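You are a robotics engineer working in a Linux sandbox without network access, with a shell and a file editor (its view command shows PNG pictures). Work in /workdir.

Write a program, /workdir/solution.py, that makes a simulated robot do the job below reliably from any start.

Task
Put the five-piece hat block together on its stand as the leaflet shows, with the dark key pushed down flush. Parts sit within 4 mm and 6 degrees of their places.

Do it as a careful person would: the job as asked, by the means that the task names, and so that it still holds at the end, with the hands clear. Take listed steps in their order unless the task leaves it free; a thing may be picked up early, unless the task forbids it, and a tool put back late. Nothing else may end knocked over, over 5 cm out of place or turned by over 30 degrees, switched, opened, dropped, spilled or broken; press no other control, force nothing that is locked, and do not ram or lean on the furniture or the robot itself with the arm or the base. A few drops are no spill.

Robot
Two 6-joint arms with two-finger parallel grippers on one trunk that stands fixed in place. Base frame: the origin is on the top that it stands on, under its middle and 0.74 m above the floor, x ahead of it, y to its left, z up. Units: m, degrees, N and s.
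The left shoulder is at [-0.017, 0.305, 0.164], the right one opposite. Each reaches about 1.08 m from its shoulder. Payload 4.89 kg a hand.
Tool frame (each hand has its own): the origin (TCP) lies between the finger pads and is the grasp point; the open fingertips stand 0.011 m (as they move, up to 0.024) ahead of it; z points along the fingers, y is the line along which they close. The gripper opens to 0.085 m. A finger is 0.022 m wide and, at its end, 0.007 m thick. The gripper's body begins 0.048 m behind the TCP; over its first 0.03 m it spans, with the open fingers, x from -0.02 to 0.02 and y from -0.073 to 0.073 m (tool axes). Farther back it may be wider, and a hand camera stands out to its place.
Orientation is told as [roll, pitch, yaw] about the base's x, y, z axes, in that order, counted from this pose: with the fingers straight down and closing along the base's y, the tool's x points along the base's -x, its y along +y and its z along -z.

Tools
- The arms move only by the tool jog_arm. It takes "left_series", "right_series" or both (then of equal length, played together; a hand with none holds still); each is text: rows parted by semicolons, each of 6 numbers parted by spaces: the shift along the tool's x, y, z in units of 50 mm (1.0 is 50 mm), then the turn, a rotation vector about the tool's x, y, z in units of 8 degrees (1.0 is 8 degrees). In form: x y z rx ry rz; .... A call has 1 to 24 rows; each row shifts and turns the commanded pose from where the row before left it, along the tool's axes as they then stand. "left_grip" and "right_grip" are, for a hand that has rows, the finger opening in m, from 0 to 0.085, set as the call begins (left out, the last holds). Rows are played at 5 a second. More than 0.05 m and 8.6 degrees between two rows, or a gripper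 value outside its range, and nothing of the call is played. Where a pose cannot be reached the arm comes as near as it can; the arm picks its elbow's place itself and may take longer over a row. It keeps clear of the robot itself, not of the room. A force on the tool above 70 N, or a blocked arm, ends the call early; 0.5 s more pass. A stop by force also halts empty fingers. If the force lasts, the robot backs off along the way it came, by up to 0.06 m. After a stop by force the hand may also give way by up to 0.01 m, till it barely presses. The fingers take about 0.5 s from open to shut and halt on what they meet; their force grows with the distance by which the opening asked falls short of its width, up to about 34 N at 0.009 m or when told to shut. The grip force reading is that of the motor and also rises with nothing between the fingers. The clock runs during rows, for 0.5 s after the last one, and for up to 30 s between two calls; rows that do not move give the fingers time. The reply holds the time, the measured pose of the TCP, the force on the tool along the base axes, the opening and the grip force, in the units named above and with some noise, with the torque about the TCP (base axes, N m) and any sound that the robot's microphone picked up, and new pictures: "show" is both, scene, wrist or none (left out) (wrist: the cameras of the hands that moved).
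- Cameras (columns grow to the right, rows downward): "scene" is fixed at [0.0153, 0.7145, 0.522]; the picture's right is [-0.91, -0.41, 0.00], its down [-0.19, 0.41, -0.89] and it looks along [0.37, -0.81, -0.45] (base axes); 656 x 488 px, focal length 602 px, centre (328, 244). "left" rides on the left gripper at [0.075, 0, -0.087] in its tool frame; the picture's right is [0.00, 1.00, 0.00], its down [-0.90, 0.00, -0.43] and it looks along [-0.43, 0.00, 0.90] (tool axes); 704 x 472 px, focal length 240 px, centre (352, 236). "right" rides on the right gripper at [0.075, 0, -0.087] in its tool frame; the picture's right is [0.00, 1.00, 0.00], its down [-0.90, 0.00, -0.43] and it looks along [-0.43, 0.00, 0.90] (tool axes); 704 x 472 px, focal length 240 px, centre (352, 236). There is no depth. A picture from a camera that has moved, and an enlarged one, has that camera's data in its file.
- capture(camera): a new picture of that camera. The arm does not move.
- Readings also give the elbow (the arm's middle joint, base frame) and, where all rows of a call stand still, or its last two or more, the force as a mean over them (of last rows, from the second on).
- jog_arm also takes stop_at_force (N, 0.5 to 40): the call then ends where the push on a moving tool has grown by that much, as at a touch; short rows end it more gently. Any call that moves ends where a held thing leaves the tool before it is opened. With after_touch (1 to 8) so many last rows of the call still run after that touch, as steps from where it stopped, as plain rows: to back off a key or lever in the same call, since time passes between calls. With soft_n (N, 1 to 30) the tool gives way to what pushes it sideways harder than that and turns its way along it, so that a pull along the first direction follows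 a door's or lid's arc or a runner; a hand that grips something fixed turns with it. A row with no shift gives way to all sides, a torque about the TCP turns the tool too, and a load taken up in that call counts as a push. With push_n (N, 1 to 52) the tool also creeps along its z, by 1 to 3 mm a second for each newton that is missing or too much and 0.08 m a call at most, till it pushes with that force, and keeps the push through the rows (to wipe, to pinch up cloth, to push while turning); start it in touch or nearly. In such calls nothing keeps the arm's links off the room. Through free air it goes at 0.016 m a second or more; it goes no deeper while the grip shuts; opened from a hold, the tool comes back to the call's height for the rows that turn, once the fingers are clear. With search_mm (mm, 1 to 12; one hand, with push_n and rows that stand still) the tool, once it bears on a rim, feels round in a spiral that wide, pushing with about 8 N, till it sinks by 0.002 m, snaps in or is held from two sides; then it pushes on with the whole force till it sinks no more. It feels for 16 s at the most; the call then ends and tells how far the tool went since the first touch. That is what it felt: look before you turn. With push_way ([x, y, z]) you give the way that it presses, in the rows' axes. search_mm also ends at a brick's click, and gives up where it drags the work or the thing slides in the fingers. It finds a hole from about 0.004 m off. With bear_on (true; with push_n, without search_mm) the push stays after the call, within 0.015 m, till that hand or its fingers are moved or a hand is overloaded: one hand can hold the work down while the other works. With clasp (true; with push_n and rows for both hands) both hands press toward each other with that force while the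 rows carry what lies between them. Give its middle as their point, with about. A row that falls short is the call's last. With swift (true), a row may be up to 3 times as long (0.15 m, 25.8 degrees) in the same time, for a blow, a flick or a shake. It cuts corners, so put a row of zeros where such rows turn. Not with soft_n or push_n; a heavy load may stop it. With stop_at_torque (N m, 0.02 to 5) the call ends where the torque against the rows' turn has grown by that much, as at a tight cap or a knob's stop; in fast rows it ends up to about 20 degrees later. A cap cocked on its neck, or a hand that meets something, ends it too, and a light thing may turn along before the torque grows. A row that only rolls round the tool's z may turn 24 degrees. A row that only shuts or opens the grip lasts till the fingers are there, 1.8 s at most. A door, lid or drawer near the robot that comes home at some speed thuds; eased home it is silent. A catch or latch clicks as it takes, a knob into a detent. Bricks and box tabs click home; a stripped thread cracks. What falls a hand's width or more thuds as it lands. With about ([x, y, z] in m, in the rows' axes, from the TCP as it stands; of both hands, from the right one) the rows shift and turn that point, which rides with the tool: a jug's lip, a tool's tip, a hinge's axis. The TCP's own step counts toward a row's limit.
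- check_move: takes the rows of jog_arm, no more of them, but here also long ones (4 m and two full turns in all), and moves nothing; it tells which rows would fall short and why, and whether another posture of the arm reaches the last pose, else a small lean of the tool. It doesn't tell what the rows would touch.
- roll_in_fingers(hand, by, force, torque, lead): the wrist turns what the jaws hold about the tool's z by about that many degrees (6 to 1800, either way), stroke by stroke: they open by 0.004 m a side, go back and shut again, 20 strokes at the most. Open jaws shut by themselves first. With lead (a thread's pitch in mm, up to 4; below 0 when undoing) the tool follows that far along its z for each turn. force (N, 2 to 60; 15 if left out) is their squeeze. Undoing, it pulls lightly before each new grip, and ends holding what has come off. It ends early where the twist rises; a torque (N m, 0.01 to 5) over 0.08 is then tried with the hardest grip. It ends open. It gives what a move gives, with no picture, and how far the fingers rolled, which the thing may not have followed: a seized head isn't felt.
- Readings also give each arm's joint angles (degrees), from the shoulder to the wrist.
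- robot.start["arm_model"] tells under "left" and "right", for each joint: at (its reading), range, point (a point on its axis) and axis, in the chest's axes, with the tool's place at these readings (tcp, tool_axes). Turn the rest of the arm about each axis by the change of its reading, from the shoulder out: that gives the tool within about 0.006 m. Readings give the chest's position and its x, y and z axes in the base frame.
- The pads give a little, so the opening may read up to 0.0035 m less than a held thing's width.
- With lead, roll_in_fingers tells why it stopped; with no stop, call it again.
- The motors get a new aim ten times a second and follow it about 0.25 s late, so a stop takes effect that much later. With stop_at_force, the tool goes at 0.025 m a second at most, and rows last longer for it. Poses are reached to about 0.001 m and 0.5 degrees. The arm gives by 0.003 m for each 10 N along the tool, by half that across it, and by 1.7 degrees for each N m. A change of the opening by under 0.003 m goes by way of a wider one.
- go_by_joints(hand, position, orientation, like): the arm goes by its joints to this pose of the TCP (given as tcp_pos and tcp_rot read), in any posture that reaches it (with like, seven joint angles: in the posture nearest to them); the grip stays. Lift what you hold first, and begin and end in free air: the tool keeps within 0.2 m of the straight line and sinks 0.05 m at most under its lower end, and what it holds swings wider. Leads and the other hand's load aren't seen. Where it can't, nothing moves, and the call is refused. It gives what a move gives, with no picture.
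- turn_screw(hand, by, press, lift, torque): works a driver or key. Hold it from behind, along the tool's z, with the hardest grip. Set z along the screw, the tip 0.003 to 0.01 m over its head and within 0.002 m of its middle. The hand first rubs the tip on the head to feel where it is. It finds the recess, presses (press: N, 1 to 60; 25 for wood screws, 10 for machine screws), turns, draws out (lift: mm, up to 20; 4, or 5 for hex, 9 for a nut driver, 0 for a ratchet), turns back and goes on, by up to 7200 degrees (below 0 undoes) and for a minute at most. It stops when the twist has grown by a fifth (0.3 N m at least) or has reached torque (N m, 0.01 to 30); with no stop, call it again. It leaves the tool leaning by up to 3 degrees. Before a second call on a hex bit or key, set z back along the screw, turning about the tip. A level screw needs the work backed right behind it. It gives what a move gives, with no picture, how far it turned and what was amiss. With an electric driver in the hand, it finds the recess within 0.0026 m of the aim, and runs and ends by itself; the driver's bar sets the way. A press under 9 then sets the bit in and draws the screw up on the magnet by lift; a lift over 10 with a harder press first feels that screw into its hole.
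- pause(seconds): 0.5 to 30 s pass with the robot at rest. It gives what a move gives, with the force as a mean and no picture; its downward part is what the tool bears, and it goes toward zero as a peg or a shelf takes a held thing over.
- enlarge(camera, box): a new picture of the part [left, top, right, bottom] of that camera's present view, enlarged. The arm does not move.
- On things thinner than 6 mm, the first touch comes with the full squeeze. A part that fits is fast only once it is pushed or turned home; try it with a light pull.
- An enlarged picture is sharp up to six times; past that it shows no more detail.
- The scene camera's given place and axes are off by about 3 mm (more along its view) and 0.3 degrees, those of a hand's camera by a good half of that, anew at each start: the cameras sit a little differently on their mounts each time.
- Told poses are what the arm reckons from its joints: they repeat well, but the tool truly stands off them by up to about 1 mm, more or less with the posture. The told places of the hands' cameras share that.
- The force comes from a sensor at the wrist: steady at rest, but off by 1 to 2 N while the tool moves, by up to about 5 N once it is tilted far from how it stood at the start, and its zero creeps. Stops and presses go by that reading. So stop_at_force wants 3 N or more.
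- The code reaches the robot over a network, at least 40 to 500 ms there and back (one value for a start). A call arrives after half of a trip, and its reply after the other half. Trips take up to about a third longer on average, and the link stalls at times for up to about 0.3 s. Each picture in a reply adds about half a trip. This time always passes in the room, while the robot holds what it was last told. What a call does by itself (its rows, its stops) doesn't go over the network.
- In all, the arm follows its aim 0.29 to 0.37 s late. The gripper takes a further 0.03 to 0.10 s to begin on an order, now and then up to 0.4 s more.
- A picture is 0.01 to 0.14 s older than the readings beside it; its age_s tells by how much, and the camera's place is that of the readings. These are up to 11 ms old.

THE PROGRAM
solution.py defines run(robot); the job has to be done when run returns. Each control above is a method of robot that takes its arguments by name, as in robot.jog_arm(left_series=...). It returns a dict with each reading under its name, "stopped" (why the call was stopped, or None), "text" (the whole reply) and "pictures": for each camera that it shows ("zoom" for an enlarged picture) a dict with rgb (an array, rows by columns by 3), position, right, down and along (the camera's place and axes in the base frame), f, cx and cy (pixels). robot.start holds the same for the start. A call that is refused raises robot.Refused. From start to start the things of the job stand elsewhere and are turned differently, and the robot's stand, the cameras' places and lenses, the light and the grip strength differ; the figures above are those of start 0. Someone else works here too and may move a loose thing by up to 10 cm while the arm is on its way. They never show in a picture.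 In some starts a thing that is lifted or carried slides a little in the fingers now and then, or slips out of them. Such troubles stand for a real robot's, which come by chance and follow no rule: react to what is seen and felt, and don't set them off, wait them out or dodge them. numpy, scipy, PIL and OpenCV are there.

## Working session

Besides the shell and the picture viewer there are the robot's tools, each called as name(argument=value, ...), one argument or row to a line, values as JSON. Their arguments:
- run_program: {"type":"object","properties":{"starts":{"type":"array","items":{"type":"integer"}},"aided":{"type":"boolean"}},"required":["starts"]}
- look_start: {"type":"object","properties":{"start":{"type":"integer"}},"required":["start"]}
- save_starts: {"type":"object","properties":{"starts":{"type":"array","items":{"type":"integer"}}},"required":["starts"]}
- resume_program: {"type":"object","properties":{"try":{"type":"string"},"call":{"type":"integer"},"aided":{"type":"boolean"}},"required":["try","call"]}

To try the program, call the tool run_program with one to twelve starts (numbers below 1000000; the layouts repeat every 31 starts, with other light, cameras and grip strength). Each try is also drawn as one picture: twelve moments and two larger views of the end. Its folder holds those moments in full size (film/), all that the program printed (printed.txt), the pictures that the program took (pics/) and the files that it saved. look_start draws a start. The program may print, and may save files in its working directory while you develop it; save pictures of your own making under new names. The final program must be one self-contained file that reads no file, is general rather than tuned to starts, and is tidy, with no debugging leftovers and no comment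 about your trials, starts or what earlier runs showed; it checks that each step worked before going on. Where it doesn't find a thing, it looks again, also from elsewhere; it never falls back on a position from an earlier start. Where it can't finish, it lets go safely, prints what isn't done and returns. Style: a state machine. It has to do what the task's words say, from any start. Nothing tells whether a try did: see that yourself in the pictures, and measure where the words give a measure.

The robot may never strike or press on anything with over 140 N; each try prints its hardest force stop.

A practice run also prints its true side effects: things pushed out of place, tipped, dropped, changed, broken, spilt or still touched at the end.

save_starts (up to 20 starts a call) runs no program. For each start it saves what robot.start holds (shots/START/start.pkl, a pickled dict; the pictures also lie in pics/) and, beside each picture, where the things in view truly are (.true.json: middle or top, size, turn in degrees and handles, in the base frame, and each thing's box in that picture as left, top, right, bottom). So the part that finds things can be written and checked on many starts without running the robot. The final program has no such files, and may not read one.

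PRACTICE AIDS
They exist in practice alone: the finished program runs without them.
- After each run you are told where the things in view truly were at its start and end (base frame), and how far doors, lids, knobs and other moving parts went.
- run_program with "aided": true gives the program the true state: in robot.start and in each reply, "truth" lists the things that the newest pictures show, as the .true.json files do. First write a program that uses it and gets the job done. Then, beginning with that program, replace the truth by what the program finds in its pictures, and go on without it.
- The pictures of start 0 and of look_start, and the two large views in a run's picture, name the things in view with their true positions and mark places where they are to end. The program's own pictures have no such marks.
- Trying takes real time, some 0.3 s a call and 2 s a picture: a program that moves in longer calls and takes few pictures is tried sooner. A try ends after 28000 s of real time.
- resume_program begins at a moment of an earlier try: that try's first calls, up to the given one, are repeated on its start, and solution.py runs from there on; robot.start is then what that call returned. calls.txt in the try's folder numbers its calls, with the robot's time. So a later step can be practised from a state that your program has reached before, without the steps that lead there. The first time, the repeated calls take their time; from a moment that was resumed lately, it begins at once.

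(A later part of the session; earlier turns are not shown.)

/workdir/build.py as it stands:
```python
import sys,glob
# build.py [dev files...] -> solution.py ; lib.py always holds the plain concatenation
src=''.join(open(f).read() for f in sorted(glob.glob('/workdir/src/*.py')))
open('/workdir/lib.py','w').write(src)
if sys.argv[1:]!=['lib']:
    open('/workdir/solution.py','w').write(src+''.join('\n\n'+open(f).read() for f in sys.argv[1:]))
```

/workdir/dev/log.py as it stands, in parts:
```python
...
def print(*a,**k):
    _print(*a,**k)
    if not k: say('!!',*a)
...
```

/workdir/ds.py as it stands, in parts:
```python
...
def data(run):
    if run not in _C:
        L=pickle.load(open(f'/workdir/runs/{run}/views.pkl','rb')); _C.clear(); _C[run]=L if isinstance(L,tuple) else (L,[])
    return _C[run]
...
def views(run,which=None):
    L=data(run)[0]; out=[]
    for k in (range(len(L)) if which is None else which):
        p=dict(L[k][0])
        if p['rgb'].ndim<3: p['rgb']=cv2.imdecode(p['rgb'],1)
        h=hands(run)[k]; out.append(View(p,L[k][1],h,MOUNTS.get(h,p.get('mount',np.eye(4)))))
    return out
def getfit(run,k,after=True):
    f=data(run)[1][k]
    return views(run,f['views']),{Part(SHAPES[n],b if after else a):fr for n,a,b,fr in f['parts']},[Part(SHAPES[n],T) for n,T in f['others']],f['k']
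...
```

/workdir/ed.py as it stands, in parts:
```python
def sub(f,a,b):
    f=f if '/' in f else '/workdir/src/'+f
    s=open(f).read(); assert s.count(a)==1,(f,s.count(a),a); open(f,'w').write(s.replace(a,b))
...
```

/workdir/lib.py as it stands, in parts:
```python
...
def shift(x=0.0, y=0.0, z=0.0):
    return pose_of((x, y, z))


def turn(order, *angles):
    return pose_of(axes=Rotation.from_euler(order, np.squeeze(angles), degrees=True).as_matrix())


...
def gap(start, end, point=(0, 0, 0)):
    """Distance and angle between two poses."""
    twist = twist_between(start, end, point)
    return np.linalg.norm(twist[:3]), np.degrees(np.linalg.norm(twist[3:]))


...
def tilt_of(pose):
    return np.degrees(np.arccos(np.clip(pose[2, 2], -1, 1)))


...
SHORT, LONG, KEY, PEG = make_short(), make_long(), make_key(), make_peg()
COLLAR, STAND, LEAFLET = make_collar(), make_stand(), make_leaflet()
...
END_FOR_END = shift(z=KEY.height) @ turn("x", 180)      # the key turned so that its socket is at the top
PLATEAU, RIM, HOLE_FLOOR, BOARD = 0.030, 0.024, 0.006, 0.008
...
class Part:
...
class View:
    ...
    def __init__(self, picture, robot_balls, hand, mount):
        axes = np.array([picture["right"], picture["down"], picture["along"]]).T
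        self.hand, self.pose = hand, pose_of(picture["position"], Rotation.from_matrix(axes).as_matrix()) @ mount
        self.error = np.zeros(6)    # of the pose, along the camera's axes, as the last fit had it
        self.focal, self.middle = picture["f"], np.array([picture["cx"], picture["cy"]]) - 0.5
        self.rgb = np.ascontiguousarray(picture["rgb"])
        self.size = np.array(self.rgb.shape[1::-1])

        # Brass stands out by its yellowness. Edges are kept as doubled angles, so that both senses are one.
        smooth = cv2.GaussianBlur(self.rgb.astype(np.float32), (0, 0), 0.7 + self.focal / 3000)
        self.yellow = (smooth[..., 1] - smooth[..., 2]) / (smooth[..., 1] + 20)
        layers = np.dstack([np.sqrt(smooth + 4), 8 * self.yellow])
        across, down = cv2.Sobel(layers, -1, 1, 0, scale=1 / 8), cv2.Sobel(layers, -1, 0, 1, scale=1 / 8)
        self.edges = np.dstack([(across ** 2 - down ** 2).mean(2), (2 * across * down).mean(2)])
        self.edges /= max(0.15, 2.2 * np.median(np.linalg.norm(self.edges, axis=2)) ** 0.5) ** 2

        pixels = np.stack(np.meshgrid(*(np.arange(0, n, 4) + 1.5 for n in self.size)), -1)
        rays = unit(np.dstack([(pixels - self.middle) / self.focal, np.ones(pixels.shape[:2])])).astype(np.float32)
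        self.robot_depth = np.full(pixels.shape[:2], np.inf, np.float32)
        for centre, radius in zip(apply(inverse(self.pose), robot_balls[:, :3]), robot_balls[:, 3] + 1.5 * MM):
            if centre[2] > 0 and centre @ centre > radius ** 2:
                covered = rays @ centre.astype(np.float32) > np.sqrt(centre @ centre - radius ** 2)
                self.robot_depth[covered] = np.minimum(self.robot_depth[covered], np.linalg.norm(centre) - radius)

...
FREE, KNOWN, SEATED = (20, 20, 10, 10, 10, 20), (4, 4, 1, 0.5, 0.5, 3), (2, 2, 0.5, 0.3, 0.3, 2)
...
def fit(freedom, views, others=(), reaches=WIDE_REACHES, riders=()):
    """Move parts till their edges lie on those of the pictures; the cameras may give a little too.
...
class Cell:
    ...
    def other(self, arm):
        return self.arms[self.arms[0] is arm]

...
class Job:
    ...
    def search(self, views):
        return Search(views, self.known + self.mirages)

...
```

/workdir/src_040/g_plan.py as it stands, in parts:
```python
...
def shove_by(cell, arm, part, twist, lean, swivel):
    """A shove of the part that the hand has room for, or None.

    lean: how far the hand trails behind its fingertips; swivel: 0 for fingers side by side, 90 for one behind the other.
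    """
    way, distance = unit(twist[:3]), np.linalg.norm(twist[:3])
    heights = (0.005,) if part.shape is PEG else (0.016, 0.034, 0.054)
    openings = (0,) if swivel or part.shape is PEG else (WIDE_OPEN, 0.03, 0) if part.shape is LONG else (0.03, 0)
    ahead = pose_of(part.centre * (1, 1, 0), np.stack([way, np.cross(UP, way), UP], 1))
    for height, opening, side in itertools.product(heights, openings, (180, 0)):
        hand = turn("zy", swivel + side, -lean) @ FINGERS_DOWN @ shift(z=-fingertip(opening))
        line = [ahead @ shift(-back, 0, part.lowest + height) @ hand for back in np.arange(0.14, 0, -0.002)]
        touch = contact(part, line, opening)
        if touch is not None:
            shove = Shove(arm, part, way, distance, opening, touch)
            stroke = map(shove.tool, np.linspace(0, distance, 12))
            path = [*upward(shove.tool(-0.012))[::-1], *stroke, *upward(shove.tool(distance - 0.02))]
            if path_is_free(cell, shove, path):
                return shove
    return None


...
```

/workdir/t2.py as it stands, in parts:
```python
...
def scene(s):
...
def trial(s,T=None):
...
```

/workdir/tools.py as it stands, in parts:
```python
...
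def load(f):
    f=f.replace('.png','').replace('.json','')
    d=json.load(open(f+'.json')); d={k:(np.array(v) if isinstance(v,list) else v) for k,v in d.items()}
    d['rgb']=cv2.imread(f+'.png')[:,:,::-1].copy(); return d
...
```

```bash
cd /workdir; python3 - <<'E'
from ed import *
sub('src/g_plan.py','''    lean: how far the hand trails behind its fingertips; swivel: 0 for fingers side by side, 90 for one behind the other.
''','''    lean: how far the hand trails behind its fingertips;
    swivel: 0 for fingers side by side, 90 for one behind the other.
''')
E
python3 build.py lib; cat > t53.py <<'E'
from t2 import *
for s in map(int,sys.argv[1:]):
    T=scene(s)
    k=[p for p in T if p.shape is KEY][0]
    if tilt_of(k.pose)<3: k.pose=k.pose@END_FOR_END
    else: k.pose=k.pose@END_FOR_END
    print('key tilt %.0f'%tilt_of(k.pose),end=' '); trial(s,T)
E
(timeout 170 python3 t53.py 0 2 27 5 8 > /tmp/t53.txt 2>&1 &) ; cat > t54.py <<'E'
import sys,glob,time
from ds import *
def job(run):
    out=[]
    try: F=data(run)[1]
    except Exception as e: return out
    for k,f in enumerate(F):
        ps=f['parts']
        if len(ps)==3 and ps[0][0]=='stand' and ps[2][0]=='collar' and tuple(ps[2][3][0])==tuple(SEATED):
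            V,fr,oth,_=getfit(run,k)
            P=list(fr); c=P[2]; st=P[0]; res=[]
            for a in (0,-12,12):
                t=Part(COLLAR,c.pose@shift(z=0.002*bool(a))@turn('z',a)); b=fit({t:(FREE,)},V,P[:2])[t][0]
                g=min((gap(t.pose@tw,st.pose@shift(z=RIM),COLLAR.centre) for tw in COLLAR.twins),key=lambda x:x[1])
                res.append('%.2f/%.1f/%.1f'%(b,g[0]*1000,g[1]))
            print(run,k,*res,flush=True)
for r in ['040_start275']+[r.split('/')[1] for r in sorted(glob.glob('runs/0[34]*/views.pkl'))][::-1]: job(r)
E
OMP_NUM_THREADS=1 timeout 100 python3 t54.py | head -80; sleep 20; cat /tmp/t53.txt
```

```text
040_start275 26 0.43/2.0/1.7 0.38/2.8/3.9 0.41/2.0/2.2
040_start275 74 0.61/1.4/1.7 0.62/1.3/2.3 0.61/1.3/1.7
040_start275 26 0.43/2.0/1.7 0.38/2.8/3.9 0.41/2.0/2.2
040_start275 74 0.61/1.4/1.7 0.62/1.3/2.3 0.61/1.3/1.7
040_start272 15 0.61/1.2/1.0 0.60/1.2/1.1 0.60/1.2/0.9
040_start270 22 0.62/0.7/0.9 0.59/0.9/0.7 0.61/0.7/1.0
040_start268 18 0.64/0.9/0.6 0.64/0.9/0.6 0.64/0.9/0.6
040_start263 15 0.65/0.8/1.9 0.65/0.8/1.8 0.60/2.2/3.2
040_start262 17 0.57/0.9/0.7 0.57/1.0/0.8 0.63/0.8/0.1
040_start259 16 0.69/0.5/1.1 0.69/0.5/1.1 0.65/0.6/1.1
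040_start258 17 0.68/1.3/1.9 0.68/1.4/1.8 0.67/1.4/1.9
040_start257 16 0.62/1.5/0.8 0.62/1.5/0.8 0.63/1.4/0.6
040_start256 16 0.68/1.1/0.9 0.67/1.2/1.0 0.65/2.1/1.4
040_start254 17 0.59/1.4/0.7 0.55/1.5/1.7 0.56/1.6/1.3
040_start252 15 0.66/0.8/1.0 0.66/0.6/0.8 0.61/1.8/2.1
039_start244 17 0.68/1.4/0.6 0.67/1.4/0.5 0.63/3.1/2.6
039_start241 15 0.64/1.0/0.6 0.64/1.1/0.4 0.61/1.6/1.3
039_start237 16 0.62/1.0/0.9 0.61/1.3/1.6 0.56/1.6/1.6
039_start230 17 0.63/1.5/0.9 0.63/1.5/0.9 0.63/1.5/0.9
039_start226 16 0.64/1.7/0.5 0.64/1.8/0.6 0.62/1.8/0.5
039_start224 22 0.61/0.7/1.6 0.57/1.8/1.9 0.56/1.7/2.1
039_start223 17 0.65/1.1/0.5 0.65/1.1/0.5 0.65/1.2/0.4
039_start219 15 0.66/1.4/1.8 0.66/1.5/1.7 0.65/1.7/1.9
039_start213 22 0.63/2.2/1.4 0.62/2.2/1.4 0.63/2.1/1.7
039_start210 15 0.66/1.2/2.0 0.66/1.3/2.0 0.61/2.2/1.0
039_start206 16 0.65/0.7/0.3 0.65/0.6/0.6 0.64/0.5/0.6
039_start192 17 0.57/0.9/0.6 0.54/1.7/1.5 0.57/0.9/0.9
038_start216 15 0.68/1.0/1.0 0.68/1.1/1.0 0.67/1.0/0.8
038_start214 21 0.65/1.1/0.4 0.61/0.9/1.2 0.60/1.4/1.0
038_start213 17 0.61/1.3/2.0 0.58/1.3/2.0 0.61/1.3/2.0
038_start208 22 0.65/1.9/1.1 0.63/2.1/0.9 0.65/1.8/1.3
038_start205 19 0.67/0.9/0.6 0.67/1.0/0.5 0.67/0.9/0.7
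038_start201 15 0.67/1.0/1.5 0.66/1.1/1.3 0.67/1.0/1.4
038_start200 17 0.59/1.5/1.2 0.60/1.7/2.3 0.61/1.2/0.2
038_start194 23 0.65/0.7/0.2 0.66/0.7/0.3 0.63/2.4/1.8
038_start192 17 0.58/0.7/1.1 0.56/1.0/2.0 0.58/0.7/0.7
038_start190 15 0.69/0.5/0.9 0.69/0.5/0.9 0.68/0.6/1.1
035_start185 15 0.57/0.5/1.1 0.55/0.4/1.7 0.58/0.5/0.9
035_start183 25 0.59/1.3/0.7 0.57/1.5/0.8 0.59/1.3/0.9
035_start179 18 0.63/1.0/1.0 0.62/1.1/0.9 0.63/1.1/1.0
035_start178 20 0.67/1.0/0.5 0.67/1.0/0.5 0.67/1.2/0.6
035_start177 19 0.58/0.9/2.6 0.59/0.9/2.5 0.58/0.9/2.7
035_start176 29 0.64/0.4/0.6 0.64/0.4/0.6 0.64/0.5/0.7
035_start175 16 0.60/1.2/0.6 0.60/1.1/0.5 0.60/1.2/0.6
035_start174 20 0.64/1.2/0.6 0.64/1.2/0.4 0.62/1.4/1.2
035_start173 20 0.66/1.4/0.3 0.65/1.7/0.5 0.66/1.5/0.2
035_start172 19 0.66/2.4/5.5 0.66/2.2/5.3 0.65/2.6/5.5
035_start172 27 0.68/1.3/0.7 0.67/1.4/0.8 0.65/1.6/0.8
035_start171 22 0.62/1.3/2.1 0.62/1.3/1.9 0.59/2.1/3.1
035_start170 17 0.65/0.7/1.5 0.62/1.0/2.1 0.65/0.7/1.4
034_start169 17 0.68/0.9/1.2 0.68/0.9/1.2 0.63/2.0/0.9
034_start168 17 0.69/0.9/0.5 0.69/0.9/0.4 0.68/1.1/0.5
034_start167 16 0.64/4.3/2.7 0.65/4.3/2.7 0.56/2.2/0.9
034_start166 23 0.59/0.7/1.0 0.58/0.7/1.5 0.60/0.7/0.7
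034_start164 16 0.68/0.9/0.4 0.68/1.0/0.4 0.64/1.7/1.4
034_start163 16 0.69/1.5/0.8 0.68/1.6/0.9 0.68/1.7/0.8
034_start162 17 0.61/1.2/1.4 0.57/1.5/1.1 0.61/1.2/1.5
034_start160 18 0.67/1.2/1.9 0.65/1.3/2.0 0.65/1.3/1.9
034_start158 17 0.72/0.9/0.3 0.70/1.1/0.8 0.67/1.2/1.3
034_start157 15 0.65/1.5/2.3 0.64/1.4/2.2 0.59/2.7/3.3
034_start156 15 0.62/1.5/0.7 0.61/1.7/1.6 0.61/1.8/1.4
034_start155 16 0.66/0.8/1.0 0.67/1.0/0.7 0.66/1.2/0.9
033_start153 16 0.68/0.6/2.1 0.68/0.5/2.1 0.61/1.2/3.2
033_start151 14 0.66/1.5/0.2 0.51/1.6/4.3 0.65/1.6/0.1
033_start150 17 0.64/1.4/1.5 0.60/2.6/3.0 0.65/1.3/1.3
033_start149 13 0.55/2.1/0.3 0.58/2.0/1.0 0.54/1.8/0.6
033_start147 14 0.63/2.0/0.4 0.63/2.0/0.4 0.58/2.7/0.9
033_start145 13 0.66/2.4/1.0 0.65/2.5/0.5 0.66/2.5/1.1
033_start142 14 0.66/1.0/0.5 0.58/1.3/1.2 0.63/1.2/0.6
033_start142 20 0.56/1.6/3.6 0.55/1.5/3.5 0.56/1.6/3.8
033_start141 13 0.69/0.3/0.4 0.61/0.7/1.5 0.69/0.2/0.3
033_start140 13 0.64/1.0/1.2 0.66/1.0/0.9 0.64/1.5/0.9
033_start134 14 0.64/1.6/0.3 0.64/1.5/0.3 0.63/1.5/0.3
033_start130 14 0.67/0.3/0.5 0.64/0.8/2.1 0.63/0.2/0.4
033_start128 12 0.62/1.9/0.5 0.64/1.0/0.5 0.64/1.0/0.5
key tilt 180 0 peg:l0 col:l0 sho:r5 sho:r4 lon:l4 lon:r1 key:r~11 key:r10 16s 301 calls
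```

```bash
cd /workdir; sleep 60; cat /tmp/t53.txt; python3 build.py; python3 -m pyflakes solution.py 2>&1 | head; awk 'length>120' solution.py | wc -l; wc -l solution.py; grep -n "open(\|pickle\|truth\|start[0-9]\|TODO\|debug" solution.py; grep -n "print(" solution.py
```

```text
key tilt 180 0 peg:l0 col:l0 sho:r5 sho:r4 lon:l4 lon:r1 key:r~11 key:r10 16s 301 calls
key tilt 90 2 peg:l0 col:l1 sho:r1 sho:r1 lon:r1 lon:r2 shove key:r*12 key:r1 35s 320 calls
key tilt 90 27 peg:l1 col:l1 sho:r1 sho:r~4 sho:r*10 sho:r1 lon:r1 lon:r2 key:r10 19s 344 calls
python3.13: No module named pyflakes
0
2287 solution.py
1678:                print(f"Setback: {why}")
1682:        print(f"Not done, still to be put in place: {', '.join(left)}." if left else "The hat block is together.")
1734:        print(f"The {thing.shape.name} is not where it was.")
1798:            print(f"Not found: {', '.join(missing)}.")
1950:        print(f"There is no way to take the {due[0].shape.name}.")
2243:                print(f"The {part.shape.name} is not quite in its place.")
```

run_program(
  starts=[306,276],
)

```text
start 306: the program ran to its end; ended at 1277 s after 702 calls; force stops 0; side effects: none; picture: runs/041_start306/film.png
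truly, at the start (base frame, m): hat block stand middle [0.319, 0.059, 0.015], turned -83.0 degrees; oval block collar middle [0.35, 0.335, 0.02], turned -90.0 degrees; brass block peg middle [0.35, 0.335, 0.032], turned -90.0 degrees; long block piece middle [0.395, -0.398, 0.061], turned -1.0 degrees; short block piece middle [0.138, -0.105, 0.022], turned 68.0 degrees; long block piece middle [0.38, -0.14, 0.063], turned 90.0 degrees; short block piece middle [0.37, -0.24, 0.063], turned -36.0 degrees; dark block key middle [0.149, -0.29, 0.032], turned -95.0 degrees; hat block leaflet middle [0.609, 0.077, 0.133], turned -91.0 degrees; block piece board middle [0.35, -0.235, 0.004], turned -90.0 degrees; collar board middle [0.35, 0.335, 0.01], turned -90.0 degrees
truly, at the end (base frame, m): hat block stand middle [0.319, 0.059, 0.015], turned -83.0 degrees; oval block collar middle [0.319, 0.059, 0.036], turned -81.0 degrees; long block piece middle [0.313, 0.11, 0.085], turned 97.0 degrees; short block piece middle [0.382, 0.068, 0.085], turned -83.0 degrees; long block piece middle [0.326, 0.009, 0.085], turned -83.0 degrees; short block piece middle [0.257, 0.051, 0.085], turned 97.0 degrees; dark block key middle [0.319, 0.059, 0.085], turned -83.0 degrees
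Setback: the stand is not seen where it should be
The hat block is together.

start 276: the program ran to its end; ended at 777 s after 431 calls; force stops 0; side effects: none; picture: runs/041_start276/film.png
truly, at the start (base frame, m): hat block stand middle [0.289, 0.054, 0.015], turned 4.0 degrees; oval block collar middle [0.333, 0.336, 0.02], turned -86.0 degrees; brass block peg middle [0.333, 0.336, 0.032], turned -86.0 degrees; long block piece middle [0.344, -0.442, 0.055], turned 93.0 degrees; short block piece middle [0.213, -0.325, 0.063], turned -53.0 degrees; long block piece middle [0.371, -0.151, 0.063], turned 87.0 degrees; short block piece middle [0.203, -0.238, 0.063], turned -44.0 degrees; dark block key middle [0.546, -0.217, 0.055], turned 57.0 degrees; hat block leaflet middle [0.607, 0.067, 0.133], turned -89.0 degrees; block piece board middle [0.335, -0.244, 0.004], turned -93.0 degrees; collar board middle [0.333, 0.336, 0.01], turned -86.0 degrees
truly, at the end (base frame, m): hat block stand middle [0.289, 0.054, 0.015], turned 4.0 degrees; oval block collar middle [0.289, 0.054, 0.036], turned -176.0 degrees; brass block peg middle [0.29, 0.053, 0.03], turned -129.0 degrees; long block piece middle [0.34, 0.057, 0.085], turned 3.0 degrees; short block piece middle [0.293, -0.009, 0.085], turned -177.0 degrees; long block piece middle [0.238, 0.051, 0.085], turned -176.0 degrees; short block piece middle [0.285, 0.117, 0.085], turned 3.0 degrees; dark block key middle [0.289, 0.053, 0.085], turned -177.0 degrees
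The hat block is together.
```

run_program(
  starts=[277,278,280,281,283,289,292,296],
)

```text
start 277: the program ran to its end; ended at 702 s after 419 calls; force stops 0; side effects: none; picture: runs/042_start277/film.png
truly, at the start (base frame, m): hat block stand middle [0.345, -0.04, 0.015], turned -90.0 degrees; oval block collar middle [0.35, 0.235, 0.02], turned -90.0 degrees; brass block peg middle [0.327, 0.104, 0.024], turned -149.0 degrees; long block piece middle [0.385, -0.502, 0.059], turned -139.0 degrees; short block piece middle [0.646, -0.287, 0.055], turned 68.0 degrees; long block piece middle [0.366, -0.216, 0.063], turned 91.0 degrees; short block piece middle [0.206, -0.234, 0.063], turned -6.0 degrees; dark block key middle [0.338, -0.312, 0.063], turned -89.0 degrees; hat block leaflet middle [0.605, -0.025, 0.133], turned -89.0 degrees; collar board middle [0.35, 0.235, 0.01], turned -90.0 degrees; block piece board middle [0.338, -0.312, 0.004], turned -89.0 degrees
truly, at the end (base frame, m): hat block stand middle [0.345, -0.04, 0.015], turned -90.0 degrees; oval block collar middle [0.345, -0.04, 0.036], turned -89.0 degrees; brass block peg middle [0.346, -0.04, 0.03], turned -177.0 degrees; long block piece middle [0.345, -0.091, 0.085], turned -90.0 degrees; short block piece middle [0.409, -0.04, 0.085], turned -90.0 degrees; long block piece middle [0.345, 0.012, 0.085], turned 90.0 degrees; short block piece middle [0.282, -0.04, 0.085], turned 90.0 degrees; dark block key middle [0.345, -0.04, 0.085], turned -90.0 degrees
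The hat block is together.

start 278: the program ran to its end; ended at 932 s after 494 calls; force stops 0; side effects: none; picture: runs/042_start278/film.png
truly, at the start (base frame, m): hat block stand middle [0.295, 0.06, 0.015], turned -90.0 degrees; oval block collar middle [0.263, 0.363, 0.02], turned -79.0 degrees; brass block peg middle [0.237, 0.202, 0.024], turned 29.0 degrees; long block piece middle [0.329, -0.393, 0.062], turned 175.0 degrees; short block piece middle [0.057, -0.127, 0.055], turned 10.0 degrees; long block piece middle [0.411, -0.227, 0.063], turned -82.0 degrees; short block piece middle [0.221, -0.2, 0.063], turned -167.0 degrees; dark block key middle [0.164, -0.107, 0.063], turned 126.0 degrees; hat block leaflet middle [0.561, 0.058, 0.133], turned -91.0 degrees; block piece board middle [0.3, -0.235, 0.004], turned -90.0 degrees; collar board middle [0.3, 0.335, 0.01], turned -90.0 degrees
truly, at the end (base frame, m): hat block stand middle [0.295, 0.06, 0.015], turned -90.0 degrees; oval block collar middle [0.295, 0.06, 0.036], turned -88.0 degrees; brass block peg middle [0.296, 0.059, 0.03], turned 5.0 degrees; long block piece middle [0.295, 0.111, 0.085], turned 90.0 degrees; short block piece middle [0.232, 0.06, 0.085], turned 90.0 degrees; long block piece middle [0.296, 0.009, 0.085], turned -90.0 degrees; short block piece middle [0.358, 0.06, 0.085], turned -90.0 degrees; dark block key middle [0.295, 0.06, 0.085], turned 90.0 degrees
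Setback: the right arm was stopped on its way: stopped in row 7 (right hand): the held thing left the tool; the commanded pose is now the measured one
The short piece is not where it was.
The hat block is together.

start 280: the program ran to its end; ended at 769 s after 463 calls; force stops 0; side effects: none; picture: runs/042_start280/film.png
truly, at the start (base frame, m): hat block stand middle [0.345, 0.06, 0.015], turned -90.0 degrees; oval block collar middle [0.289, 0.331, 0.02], turned -42.0 degrees; brass block peg middle [0.468, 0.203, 0.024], turned 151.0 degrees; long block piece middle [0.416, -0.331, 0.063], turned 5.0 degrees; short block piece middle [0.201, -0.32, 0.063], turned -53.0 degrees; long block piece middle [0.325, -0.137, 0.063], turned -105.0 degrees; short block piece middle [0.315, -0.298, 0.063], turned -27.0 degrees; dark block key middle [0.156, -0.062, 0.055], turned 153.0 degrees; hat block leaflet middle [0.6, 0.06, 0.133], turned -90.0 degrees; block piece board middle [0.323, -0.234, 0.004], turned -96.0 degrees; collar board middle [0.35, 0.335, 0.01], turned -90.0 degrees
truly, at the end (base frame, m): hat block stand middle [0.345, 0.06, 0.015], turned -90.0 degrees; oval block collar middle [0.345, 0.06, 0.036], turned -90.0 degrees; brass block peg middle [0.345, 0.059, 0.03], turned 124.0 degrees; long block piece middle [0.345, 0.111, 0.085], turned 90.0 degrees; short block piece middle [0.409, 0.06, 0.085], turned -90.0 degrees; long block piece middle [0.346, 0.008, 0.085], turned -89.0 degrees; short block piece middle [0.282, 0.06, 0.085], turned 91.0 degrees; dark block key middle [0.344, 0.059, 0.085], turned 91.0 degrees
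The hat block is together.

start 281: the program ran to its end; ended at 1001 s after 553 calls; force stops 0; side effects: none; picture: runs/042_start281/film.png
truly, at the start (base frame, m): hat block stand middle [0.352, 0.064, 0.015], turned -92.0 degrees; oval block collar middle [0.36, 0.396, 0.02], turned -89.0 degrees; brass block peg middle [0.362, 0.219, 0.032], turned 166.0 degrees; long block piece middle [0.335, -0.336, 0.063], turned 88.0 degrees; short block piece middle [0.372, -0.253, 0.063], turned 104.0 degrees; long block piece middle [0.237, -0.144, 0.063], turned 90.0 degrees; short block piece middle [0.432, -0.113, 0.063], turned -2.0 degrees; dark block key middle [0.097, 0.032, 0.032], turned 174.0 degrees; hat block leaflet middle [0.6, 0.06, 0.133], turned -90.0 degrees; collar board middle [0.345, 0.336, 0.01], turned -91.0 degrees; block piece board middle [0.35, -0.235, 0.004], turned -90.0 degrees
truly, at the end (base frame, m): hat block stand middle [0.353, 0.064, 0.015], turned -92.0 degrees; oval block collar middle [0.353, 0.064, 0.036], turned -93.0 degrees; long block piece middle [0.35, 0.012, 0.085], turned -93.0 degrees; short block piece middle [0.289, 0.067, 0.085], turned 87.0 degrees; long block piece middle [0.355, 0.116, 0.085], turned 88.0 degrees; short block piece middle [0.417, 0.062, 0.085], turned -92.0 degrees; dark block key middle [0.352, 0.063, 0.085], turned 87.0 degrees
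Setback: the right arm was stopped on its way: stopped in row 12 (right hand): the held thing left the tool; the commanded pose is now the measured one
The long piece is not where it was.
The key is not where it was.
The hat block is together.

start 283: the program ran to its end; ended at 906 s after 495 calls; force stops 0; side effects: none; picture: runs/042_start283/film.png
truly, at the start (base frame, m): hat block stand middle [0.295, 0.01, 0.015], turned -90.0 degrees; oval block collar middle [0.252, 0.316, 0.02], turned -7.0 degrees; brass block peg middle [0.178, 0.17, 0.032], turned -120.0 degrees; long block piece middle [0.365, -0.419, 0.063], turned -132.0 degrees; short block piece middle [0.092, -0.115, 0.055], turned 45.0 degrees; long block piece middle [0.399, -0.259, 0.063], turned -83.0 degrees; short block piece middle [0.012, -0.217, 0.055], turned 171.0 degrees; dark block key middle [0.195, -0.323, 0.063], turned -113.0 degrees; hat block leaflet middle [0.55, 0.01, 0.133], turned -90.0 degrees; block piece board middle [0.3, -0.285, 0.004], turned -90.0 degrees
truly, at the end (base frame, m): hat block stand middle [0.295, 0.01, 0.015], turned -90.0 degrees; oval block collar middle [0.295, 0.01, 0.036], turned -90.0 degrees; brass block peg middle [0.295, 0.01, 0.03], turned -117.0 degrees; long block piece middle [0.295, 0.062, 0.085], turned 90.0 degrees; short block piece middle [0.232, 0.01, 0.085], turned 90.0 degrees; long block piece middle [0.295, -0.041, 0.085], turned -89.0 degrees; short block piece middle [0.359, 0.011, 0.085], turned -90.0 degrees; dark block key middle [0.296, 0.01, 0.085], turned -90.0 degrees
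The hat block is together.

start 289: the program ran to its end; ended at 818 s after 432 calls; force stops 0; side effects: none; picture: runs/042_start289/film.png
truly, at the start (base frame, m): hat block stand middle [0.341, 0.073, 0.015], turned -88.0 degrees; oval block collar middle [0.321, 0.342, 0.02], turned -89.0 degrees; brass block peg middle [0.321, 0.342, 0.032], turned -89.0 degrees; long block piece middle [0.28, -0.342, 0.063], turned 78.0 degrees; short block piece middle [0.444, -0.214, 0.063], turned -49.0 degrees; long block piece middle [0.345, -0.135, 0.063], turned 95.0 degrees; short block piece middle [0.159, -0.244, 0.06], turned 75.0 degrees; dark block key middle [0.18, -0.127, 0.063], turned 13.0 degrees; block piece board middle [0.324, -0.232, 0.004], turned -85.0 degrees; hat block leaflet middle [0.605, 0.066, 0.133], turned -89.0 degrees; collar board middle [0.321, 0.342, 0.01], turned -89.0 degrees
truly, at the end (base frame, m): hat block stand middle [0.341, 0.074, 0.015], turned -88.0 degrees; oval block collar middle [0.342, 0.073, 0.036], turned -86.0 degrees; brass block peg middle [0.342, 0.073, 0.03], turned -175.0 degrees; long block piece middle [0.344, 0.022, 0.085], turned -88.0 degrees; short block piece middle [0.404, 0.075, 0.085], turned -88.0 degrees; long block piece middle [0.34, 0.125, 0.085], turned 92.0 degrees; short block piece middle [0.278, 0.071, 0.085], turned 92.0 degrees; dark block key middle [0.341, 0.073, 0.085], turned 92.0 degrees
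The hat block is together.

start 292: the program ran to its end; ended at 1006 s after 553 calls; force stops 0; side effects: none; picture: runs/042_start292/film.png
truly, at the start (base frame, m): hat block stand middle [0.279, 0.006, 0.015], turned -95.0 degrees; oval block collar middle [0.276, 0.278, 0.02], turned -96.0 degrees; brass block peg middle [0.276, 0.278, 0.032], turned -96.0 degrees; long block piece middle [0.373, -0.449, 0.061], turned 55.0 degrees; short block piece middle [0.391, -0.223, 0.063], turned -126.0 degrees; long block piece middle [0.297, -0.253, 0.063], turned -7.0 degrees; short block piece middle [0.21, -0.352, 0.063], turned 162.0 degrees; dark block key middle [0.093, -0.13, 0.027], turned -147.0 degrees; hat block leaflet middle [0.559, -0.017, 0.133], turned -89.0 degrees
truly, at the end (base frame, m): hat block stand middle [0.279, 0.006, 0.015], turned -95.0 degrees; oval block collar middle [0.279, 0.005, 0.036], turned -95.0 degrees; long block piece middle [0.274, -0.046, 0.085], turned -95.0 degrees; short block piece middle [0.342, 0.001, 0.085], turned -94.0 degrees; long block piece middle [0.283, 0.057, 0.085], turned 85.0 degrees; short block piece middle [0.216, 0.012, 0.085], turned 85.0 degrees; dark block key middle [0.279, 0.006, 0.085], turned 85.0 degrees
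The key is not where it was.
Setback: the fingers did not get hold of the key
The hat block is together.

start 296: the program ran to its end; ended at 926 s after 438 calls; force stops 0; side effects: none; picture: runs/042_start296/film.png
truly, at the start (base frame, m): hat block stand middle [0.338, 0.064, 0.015], turned -90.0 degrees; oval block collar middle [0.32, 0.373, 0.02], turned -161.0 degrees; brass block peg middle [0.27, 0.204, 0.024], turned 5.0 degrees; long block piece middle [0.287, -0.404, 0.061], turned 164.0 degrees; short block piece middle [0.622, -0.214, 0.055], turned -151.0 degrees; long block piece middle [0.33, -0.148, 0.063], turned 50.0 degrees; short block piece middle [0.192, -0.124, 0.063], turned -7.0 degrees; dark block key middle [0.45, -0.335, 0.063], turned -8.0 degrees; hat block leaflet middle [0.599, 0.058, 0.133], turned -91.0 degrees; collar board middle [0.338, 0.343, 0.01], turned -89.0 degrees; block piece board middle [0.322, -0.238, 0.004], turned -93.0 degrees
truly, at the end (base frame, m): hat block stand middle [0.338, 0.064, 0.015], turned -90.0 degrees; oval block collar middle [0.338, 0.064, 0.036], turned 88.0 degrees; brass block peg middle [0.338, 0.065, 0.03], turned -30.0 degrees; long block piece middle [0.338, 0.012, 0.085], turned -91.0 degrees; short block piece middle [0.274, 0.065, 0.085], turned 90.0 degrees; long block piece middle [0.337, 0.116, 0.085], turned 90.0 degrees; short block piece middle [0.401, 0.065, 0.085], turned -90.0 degrees; dark block key middle [0.337, 0.065, 0.085], turned 90.0 degrees
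The hat block is together.
```

```bash
cd /workdir; cmp solution.py runs/042_start281/solution.py && echo same; python3 - <<'E'
import cv2,numpy as np
ims=[cv2.imread(f'runs/{r}/film.png') for r in ('041_start306','042_start281')]
cv2.imwrite('v/end_a.png',np.hstack(ims))
ims=[cv2.imread(f'runs/{r}/film.png') for r in ('042_start292','042_start278')]
cv2.imwrite('v/end_b.png',np.hstack(ims))
E
for r in 042_start281 042_start292 042_start278; do echo $r; grep -n -i "left the tool\|thud\|sound" runs/$r/calls.txt | cut -c1-220 | head -5; done; head -3 runs/042_start281/calls.txt | cut -c1-200; grep -n "#" solution.py | grep -v "# ---" | cut -c1-170
```

```text
same
042_start281
042_start292
042_start278
1 1.2 s jog_arm
2 2.1 s jog_arm
3 4.8 s jog_arm
25:# Poses
96:# Shapes
172:        # Edges that run close together look like one, so each counts for less.
201:# The crown is an oval of 94 by 80 mm half-axes that narrows upward: (height in mm, scale).
271:END_FOR_END = shift(z=KEY.height) @ turn("x", 180)      # the key turned so that its socket is at the top
279:    seat: np.ndarray = None     # its pose on the stand, once it has been put there
280:    last_seen: "Part" = None    # as it was when it went missing
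322:# The arms: kinematics, and their bodies as balls (rows of x, y, z, radius)
326:SHOULDER = np.array([0.06, -0.42, 0.164])       # of the right arm; the left is its mirror image
329:TRUNK_BALLS = 15                                # so many of an arm's first balls are its base and shoulder
471:# Pictures
483:        self.error = np.zeros(6)    # of the pose, along the camera's axes, as the last fit had it
488:        # Brass stands out by its yellowness. Edges are kept as doubled angles, so that both senses are one.
533:# Finding and measuring things
536:# How far a thing may be from where it is thought to be: mm along x, y, z and degrees about them.
540:# The same for a hand's camera: by how it sits on its mount, and by the arm's posture.
542:# How far across an edge (mm) a fit looks for it, step by step.
679:    # For each round: the tolerance, the edge points tried, the poses kept and the variants made of each.
833:# Moving
836:# The joint angles of an arm that waits, folded up high.
838:SLACKS = (0.015, 0.008, 0.003)      # the room kept on a route; less only where it has to be
852:        self.mount = np.eye(4)  # how its camera sits off the told place
853:        self.load = None        # the part in the fingers
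854:        self.grasp = None       # its pose in the tool frame
855:        self.misses = []        # the poses at which it has tried in vain to take or push a part
856:        self.detours = []       # the routes round things that have been found for it
939:        self.ceiling = 0.28     # the height below which unknown things may stand
1007:        rows = np.linspace(start, end, steps)[1:]       # wherever the arm is, it may leave
1157:        merit *= (np.abs(across) < 1.2 * depth) & (down > -0.85 * depth) & (down < 0.08 * depth)    # above the fingers
1183:# Choosing how to take a part and put it down
1210:# The way into a seat, as offsets (mm) in the seat's frame: it begins in free air, the part is
1211:# aimed at the second point, and it is lowered by touch from the last.
1220:TABLE_SIDE = 0.5                        # nothing is put farther out than this
1221:LET_GO_ABOVE = {KEY: 0.04}              # the fingers cannot follow it all the way
1222:DEEP_ENOUGH = {PEG: 0.012, KEY: 0.08}   # from this height above its seat it cannot go astray
1231:    grasp: np.ndarray           # the part's pose in the tool frame
1240:    berth: np.ndarray = None    # where the other arm waits
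1241:    given_up: int = 0           # how often a setback has sent the part back
1262:    if shape is PEG:    # it is round: roll its frame so that the y axis is level
1264:    depths = (8, 3, 0) if shape is PEG and 20 < tilt_of(part.pose) < 160 else (8,)  # of the fingertips beyond the pinch
1327:    elif arm.load:      # it never sits in the fingers quite as was planned
1360:# The stroke that stands a piece up, as (angle, depth in mm) for each row. The depth loads the arm
1361:# like a spring. Past 30 degrees the piece skids on the table, and the hand has to follow briskly.
1374:    side: int                   # which way round the hand is
1375:    lag: float                  # how far the hand leans toward the crown at first
1419:    touch: np.ndarray           # the tool's pose as the fingers meet the part
1500:    headings = range(0, 360, 180 if part.shape is PEG else 30)      # pushed sideways, the peg would roll away
1647:# The job
1650:CONFIRMED = 0.3         # the share of a thing's edges that a picture must show where they should be
1664:        # The order in which they are looked for: what is plain to see first, as it explains edges away.
1667:        self.reviewed = False       # whether the table was looked over since a hand last touched anything
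1669:        self.mirages = []           # what looked like a part, and was felt not to be there
1677:            except Exception as why:    # whatever stops a step, the robot must back off safely and look
1684:    # -- Looking ------------------------------------------------------------------------------
1806:            if self.in_place(part, leeway=2.5):     # it may have fallen into its seat
1839:    # -- One part after the other -------------------------------------------------------------
1992:        arm.misses.append(move.pick if isinstance(move, Transfer) else move.hover)      # till it has proved good
2005:        if part.shape is KEY:   # only its chamfer tells the ends apart, and that shows only from close by
```

View /workdir/v/end_a.png

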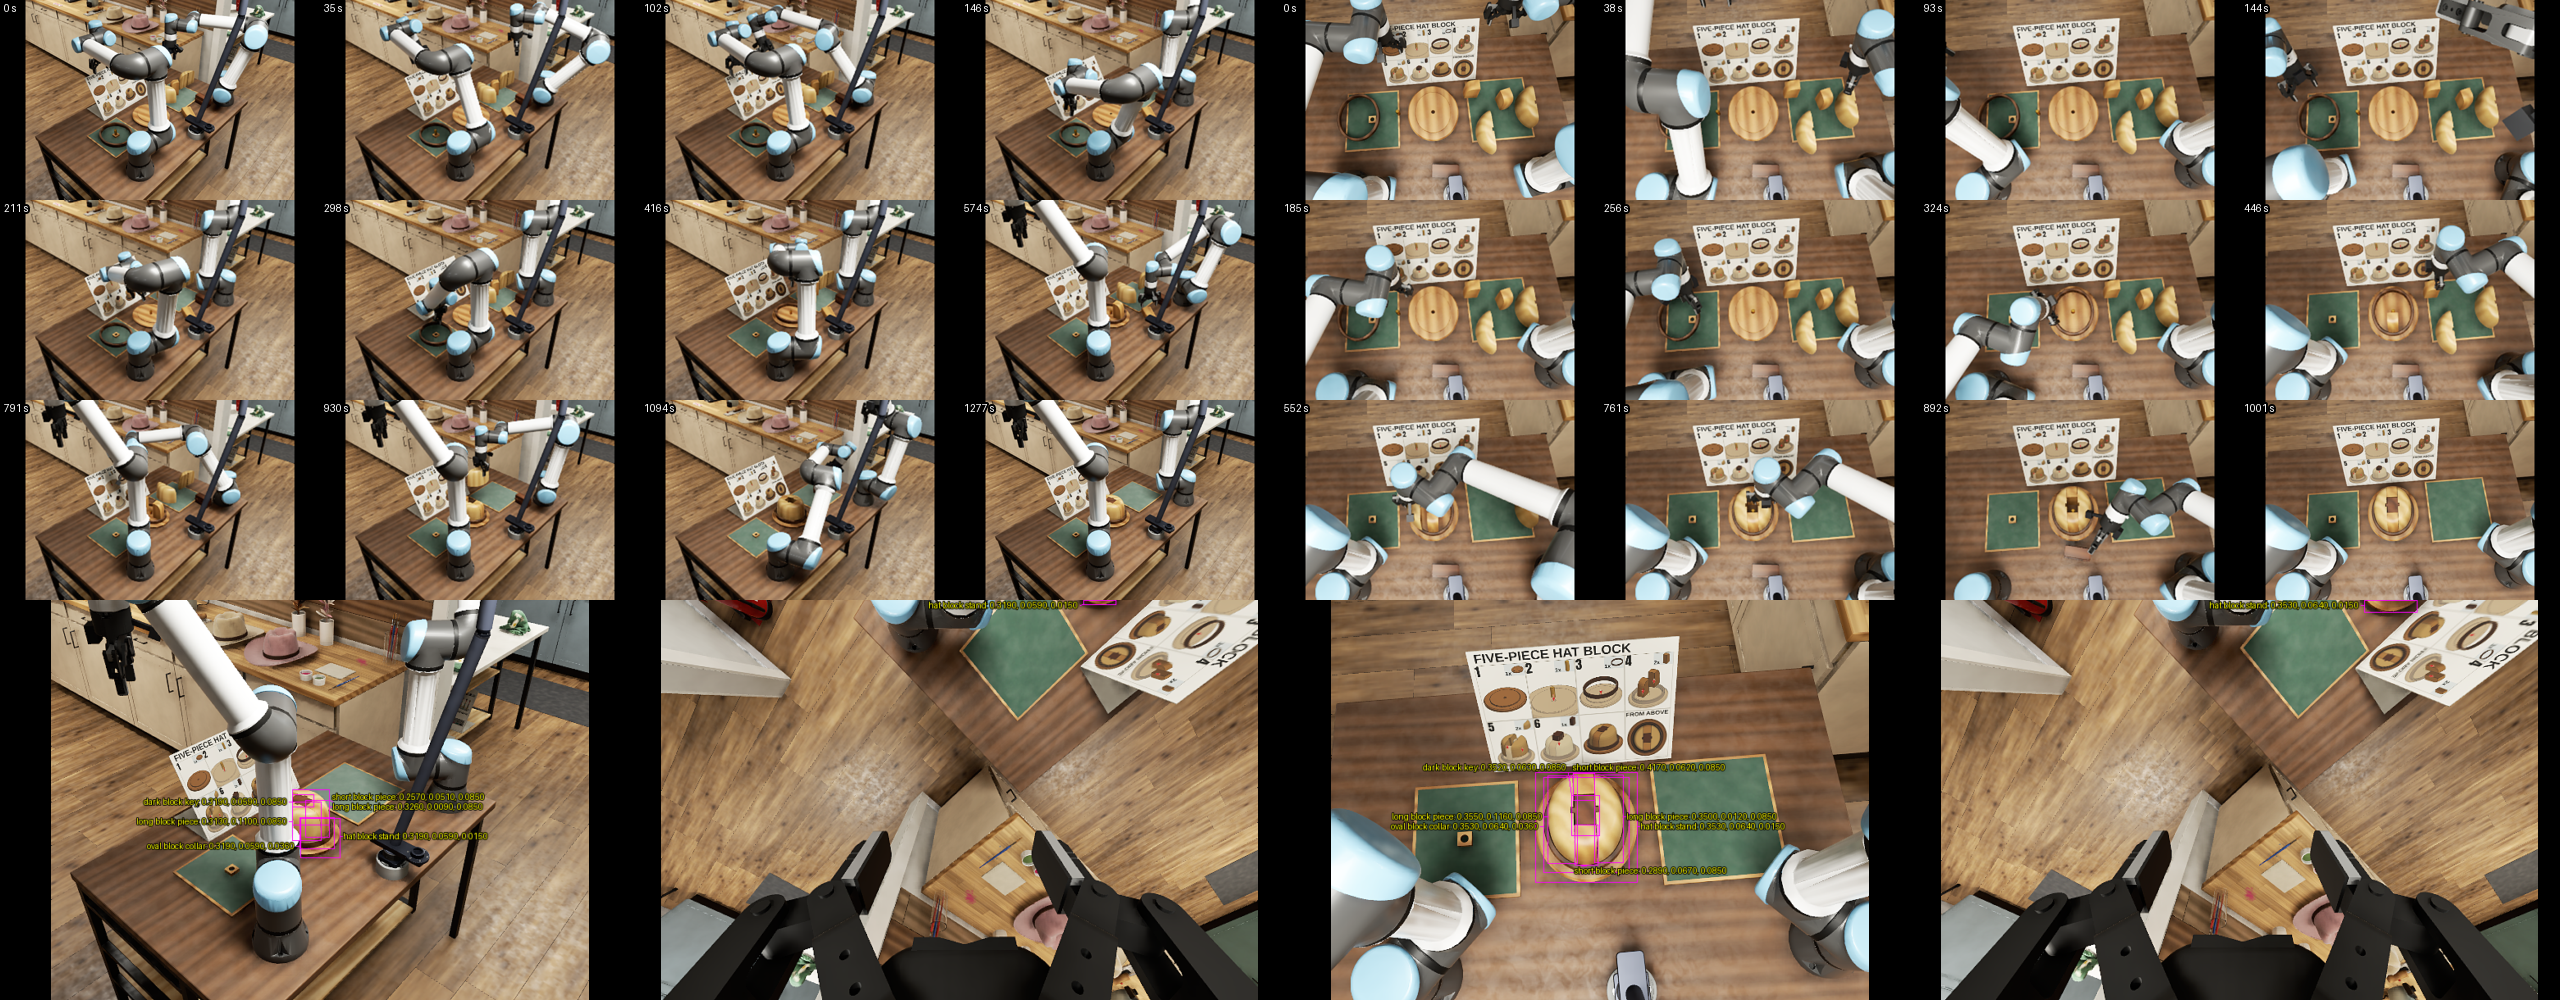

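View /workdir/v/end_b.png

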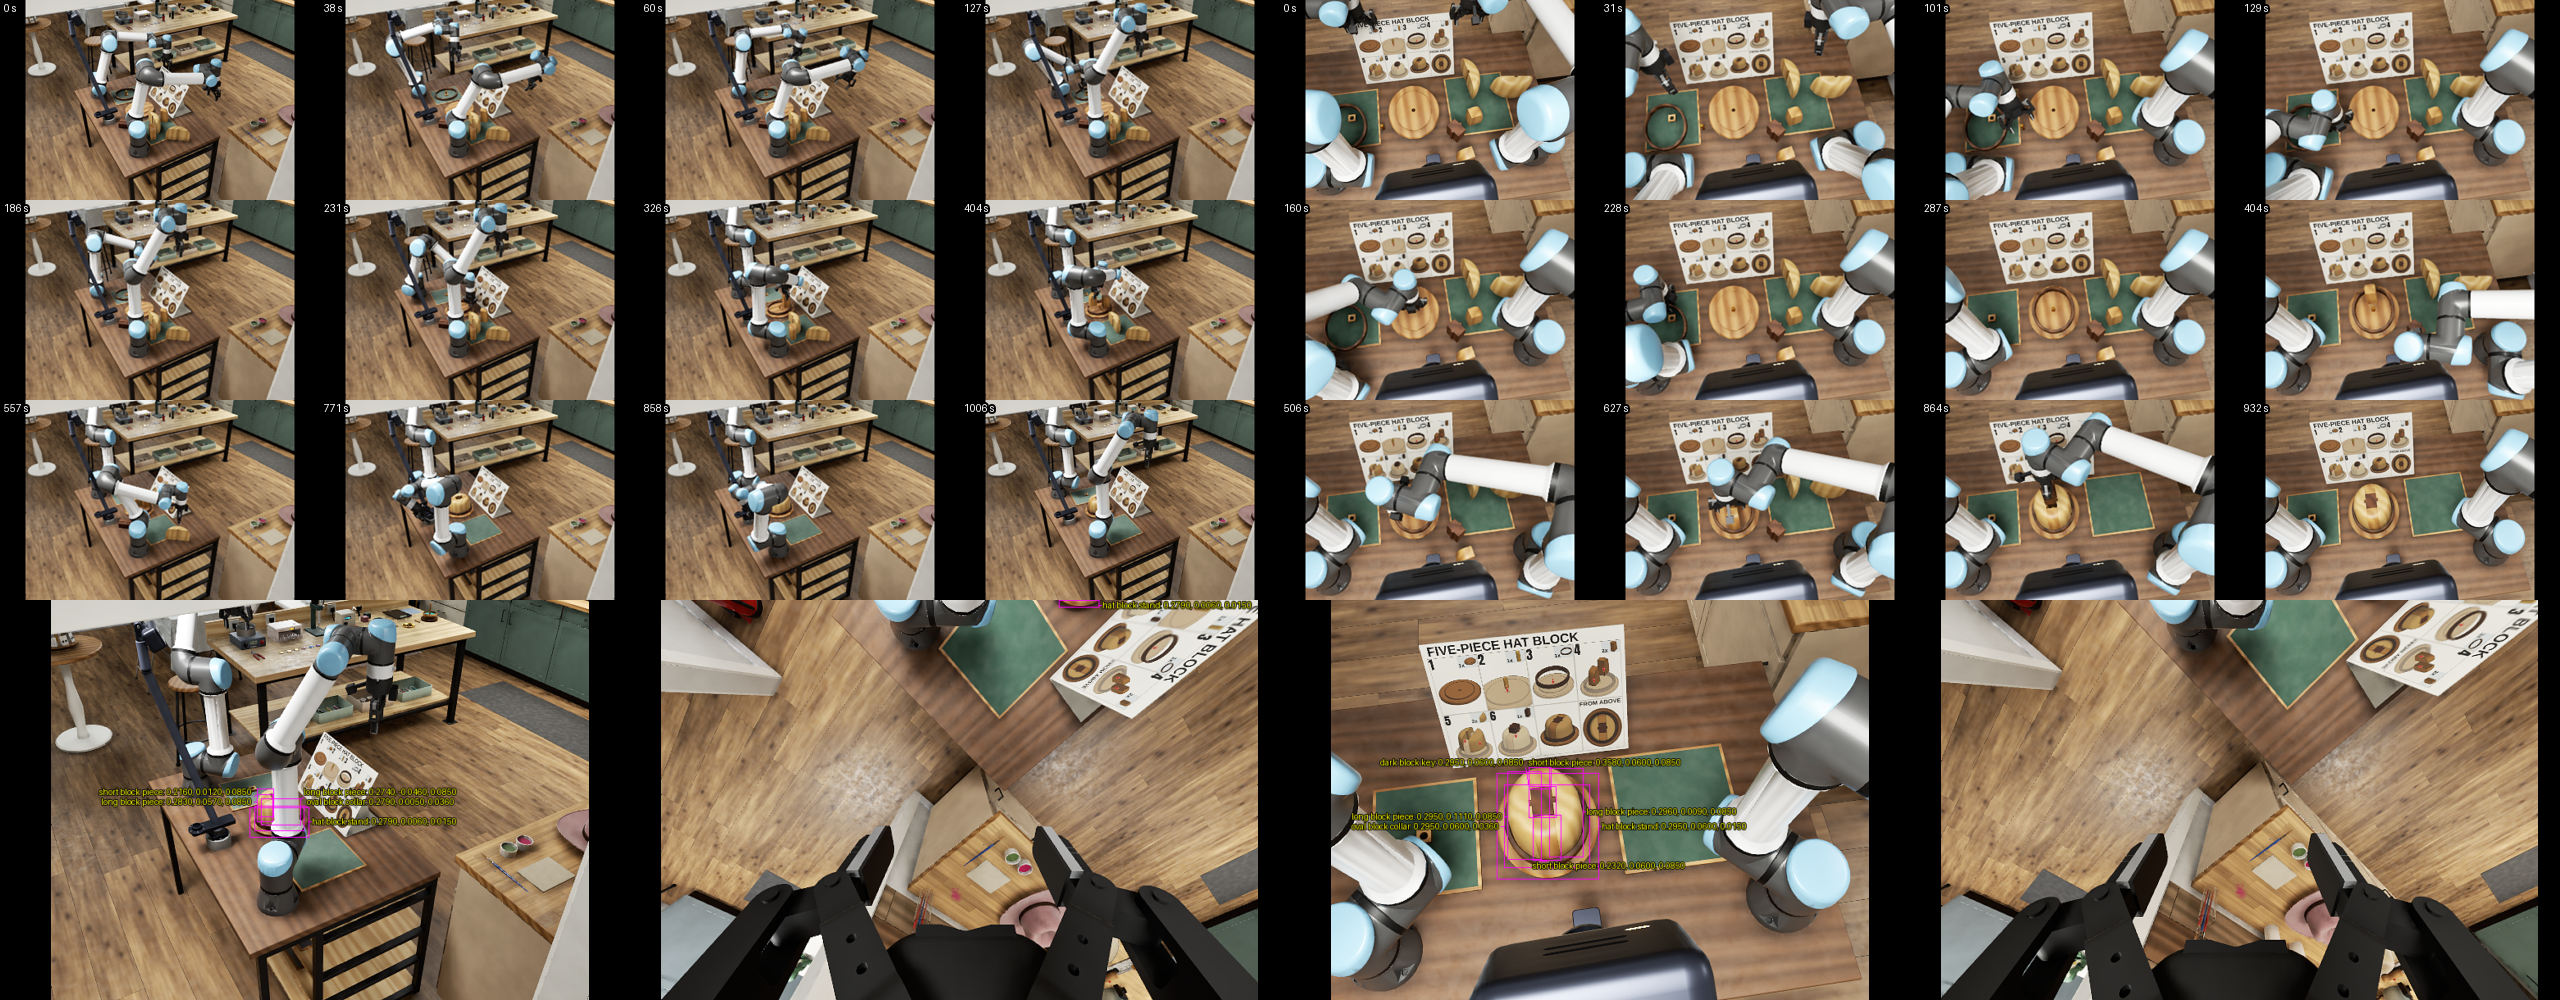

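```bash
cd /workdir; python3 - <<'E'
import cv2,json,glob,numpy as np,re
rows=[]
for r,xy in (('041_start306',(.319,.059)),('042_start281',(.353,.064)),('042_start292',(.279,.006))):
    fs=sorted(glob.glob(f'runs/{r}/pics/*_zoom.json'),key=lambda f:int(re.search(r'(\d+)_zoom',f).group(1))); crops=[]
    for f in fs:
        j=json.load(open(f)); im=cv2.imread(f[:-4]+'png')
        d=np.array([*xy,0.045])-j['position']; z=d@j['along']
        if z<0.05 or z>0.42: continue
        u,v=j['cx']+j['f']*(d@j['right'])/z,j['cy']+j['f']*(d@j['down'])/z
        if not(40<u<im.shape[1]-40 and 40<v<im.shape[0]-40): continue
        h=int(j['f']*0.11/z); c=cv2.resize(cv2.getRectSubPix(im,(2*h,2*h),(u,v)),(220,220)); cv2.putText(c,f.split('/')[-1][:4],(3,15),0,.5,(255,255,255)); crops.append(c)
    rows.append(np.hstack([crops[i] for i in np.linspace(1,len(crops)-1,8).astype(int)]))
cv2.imwrite('v/pegs.png',np.vstack(rows))
E
```

```text
(no output)
```

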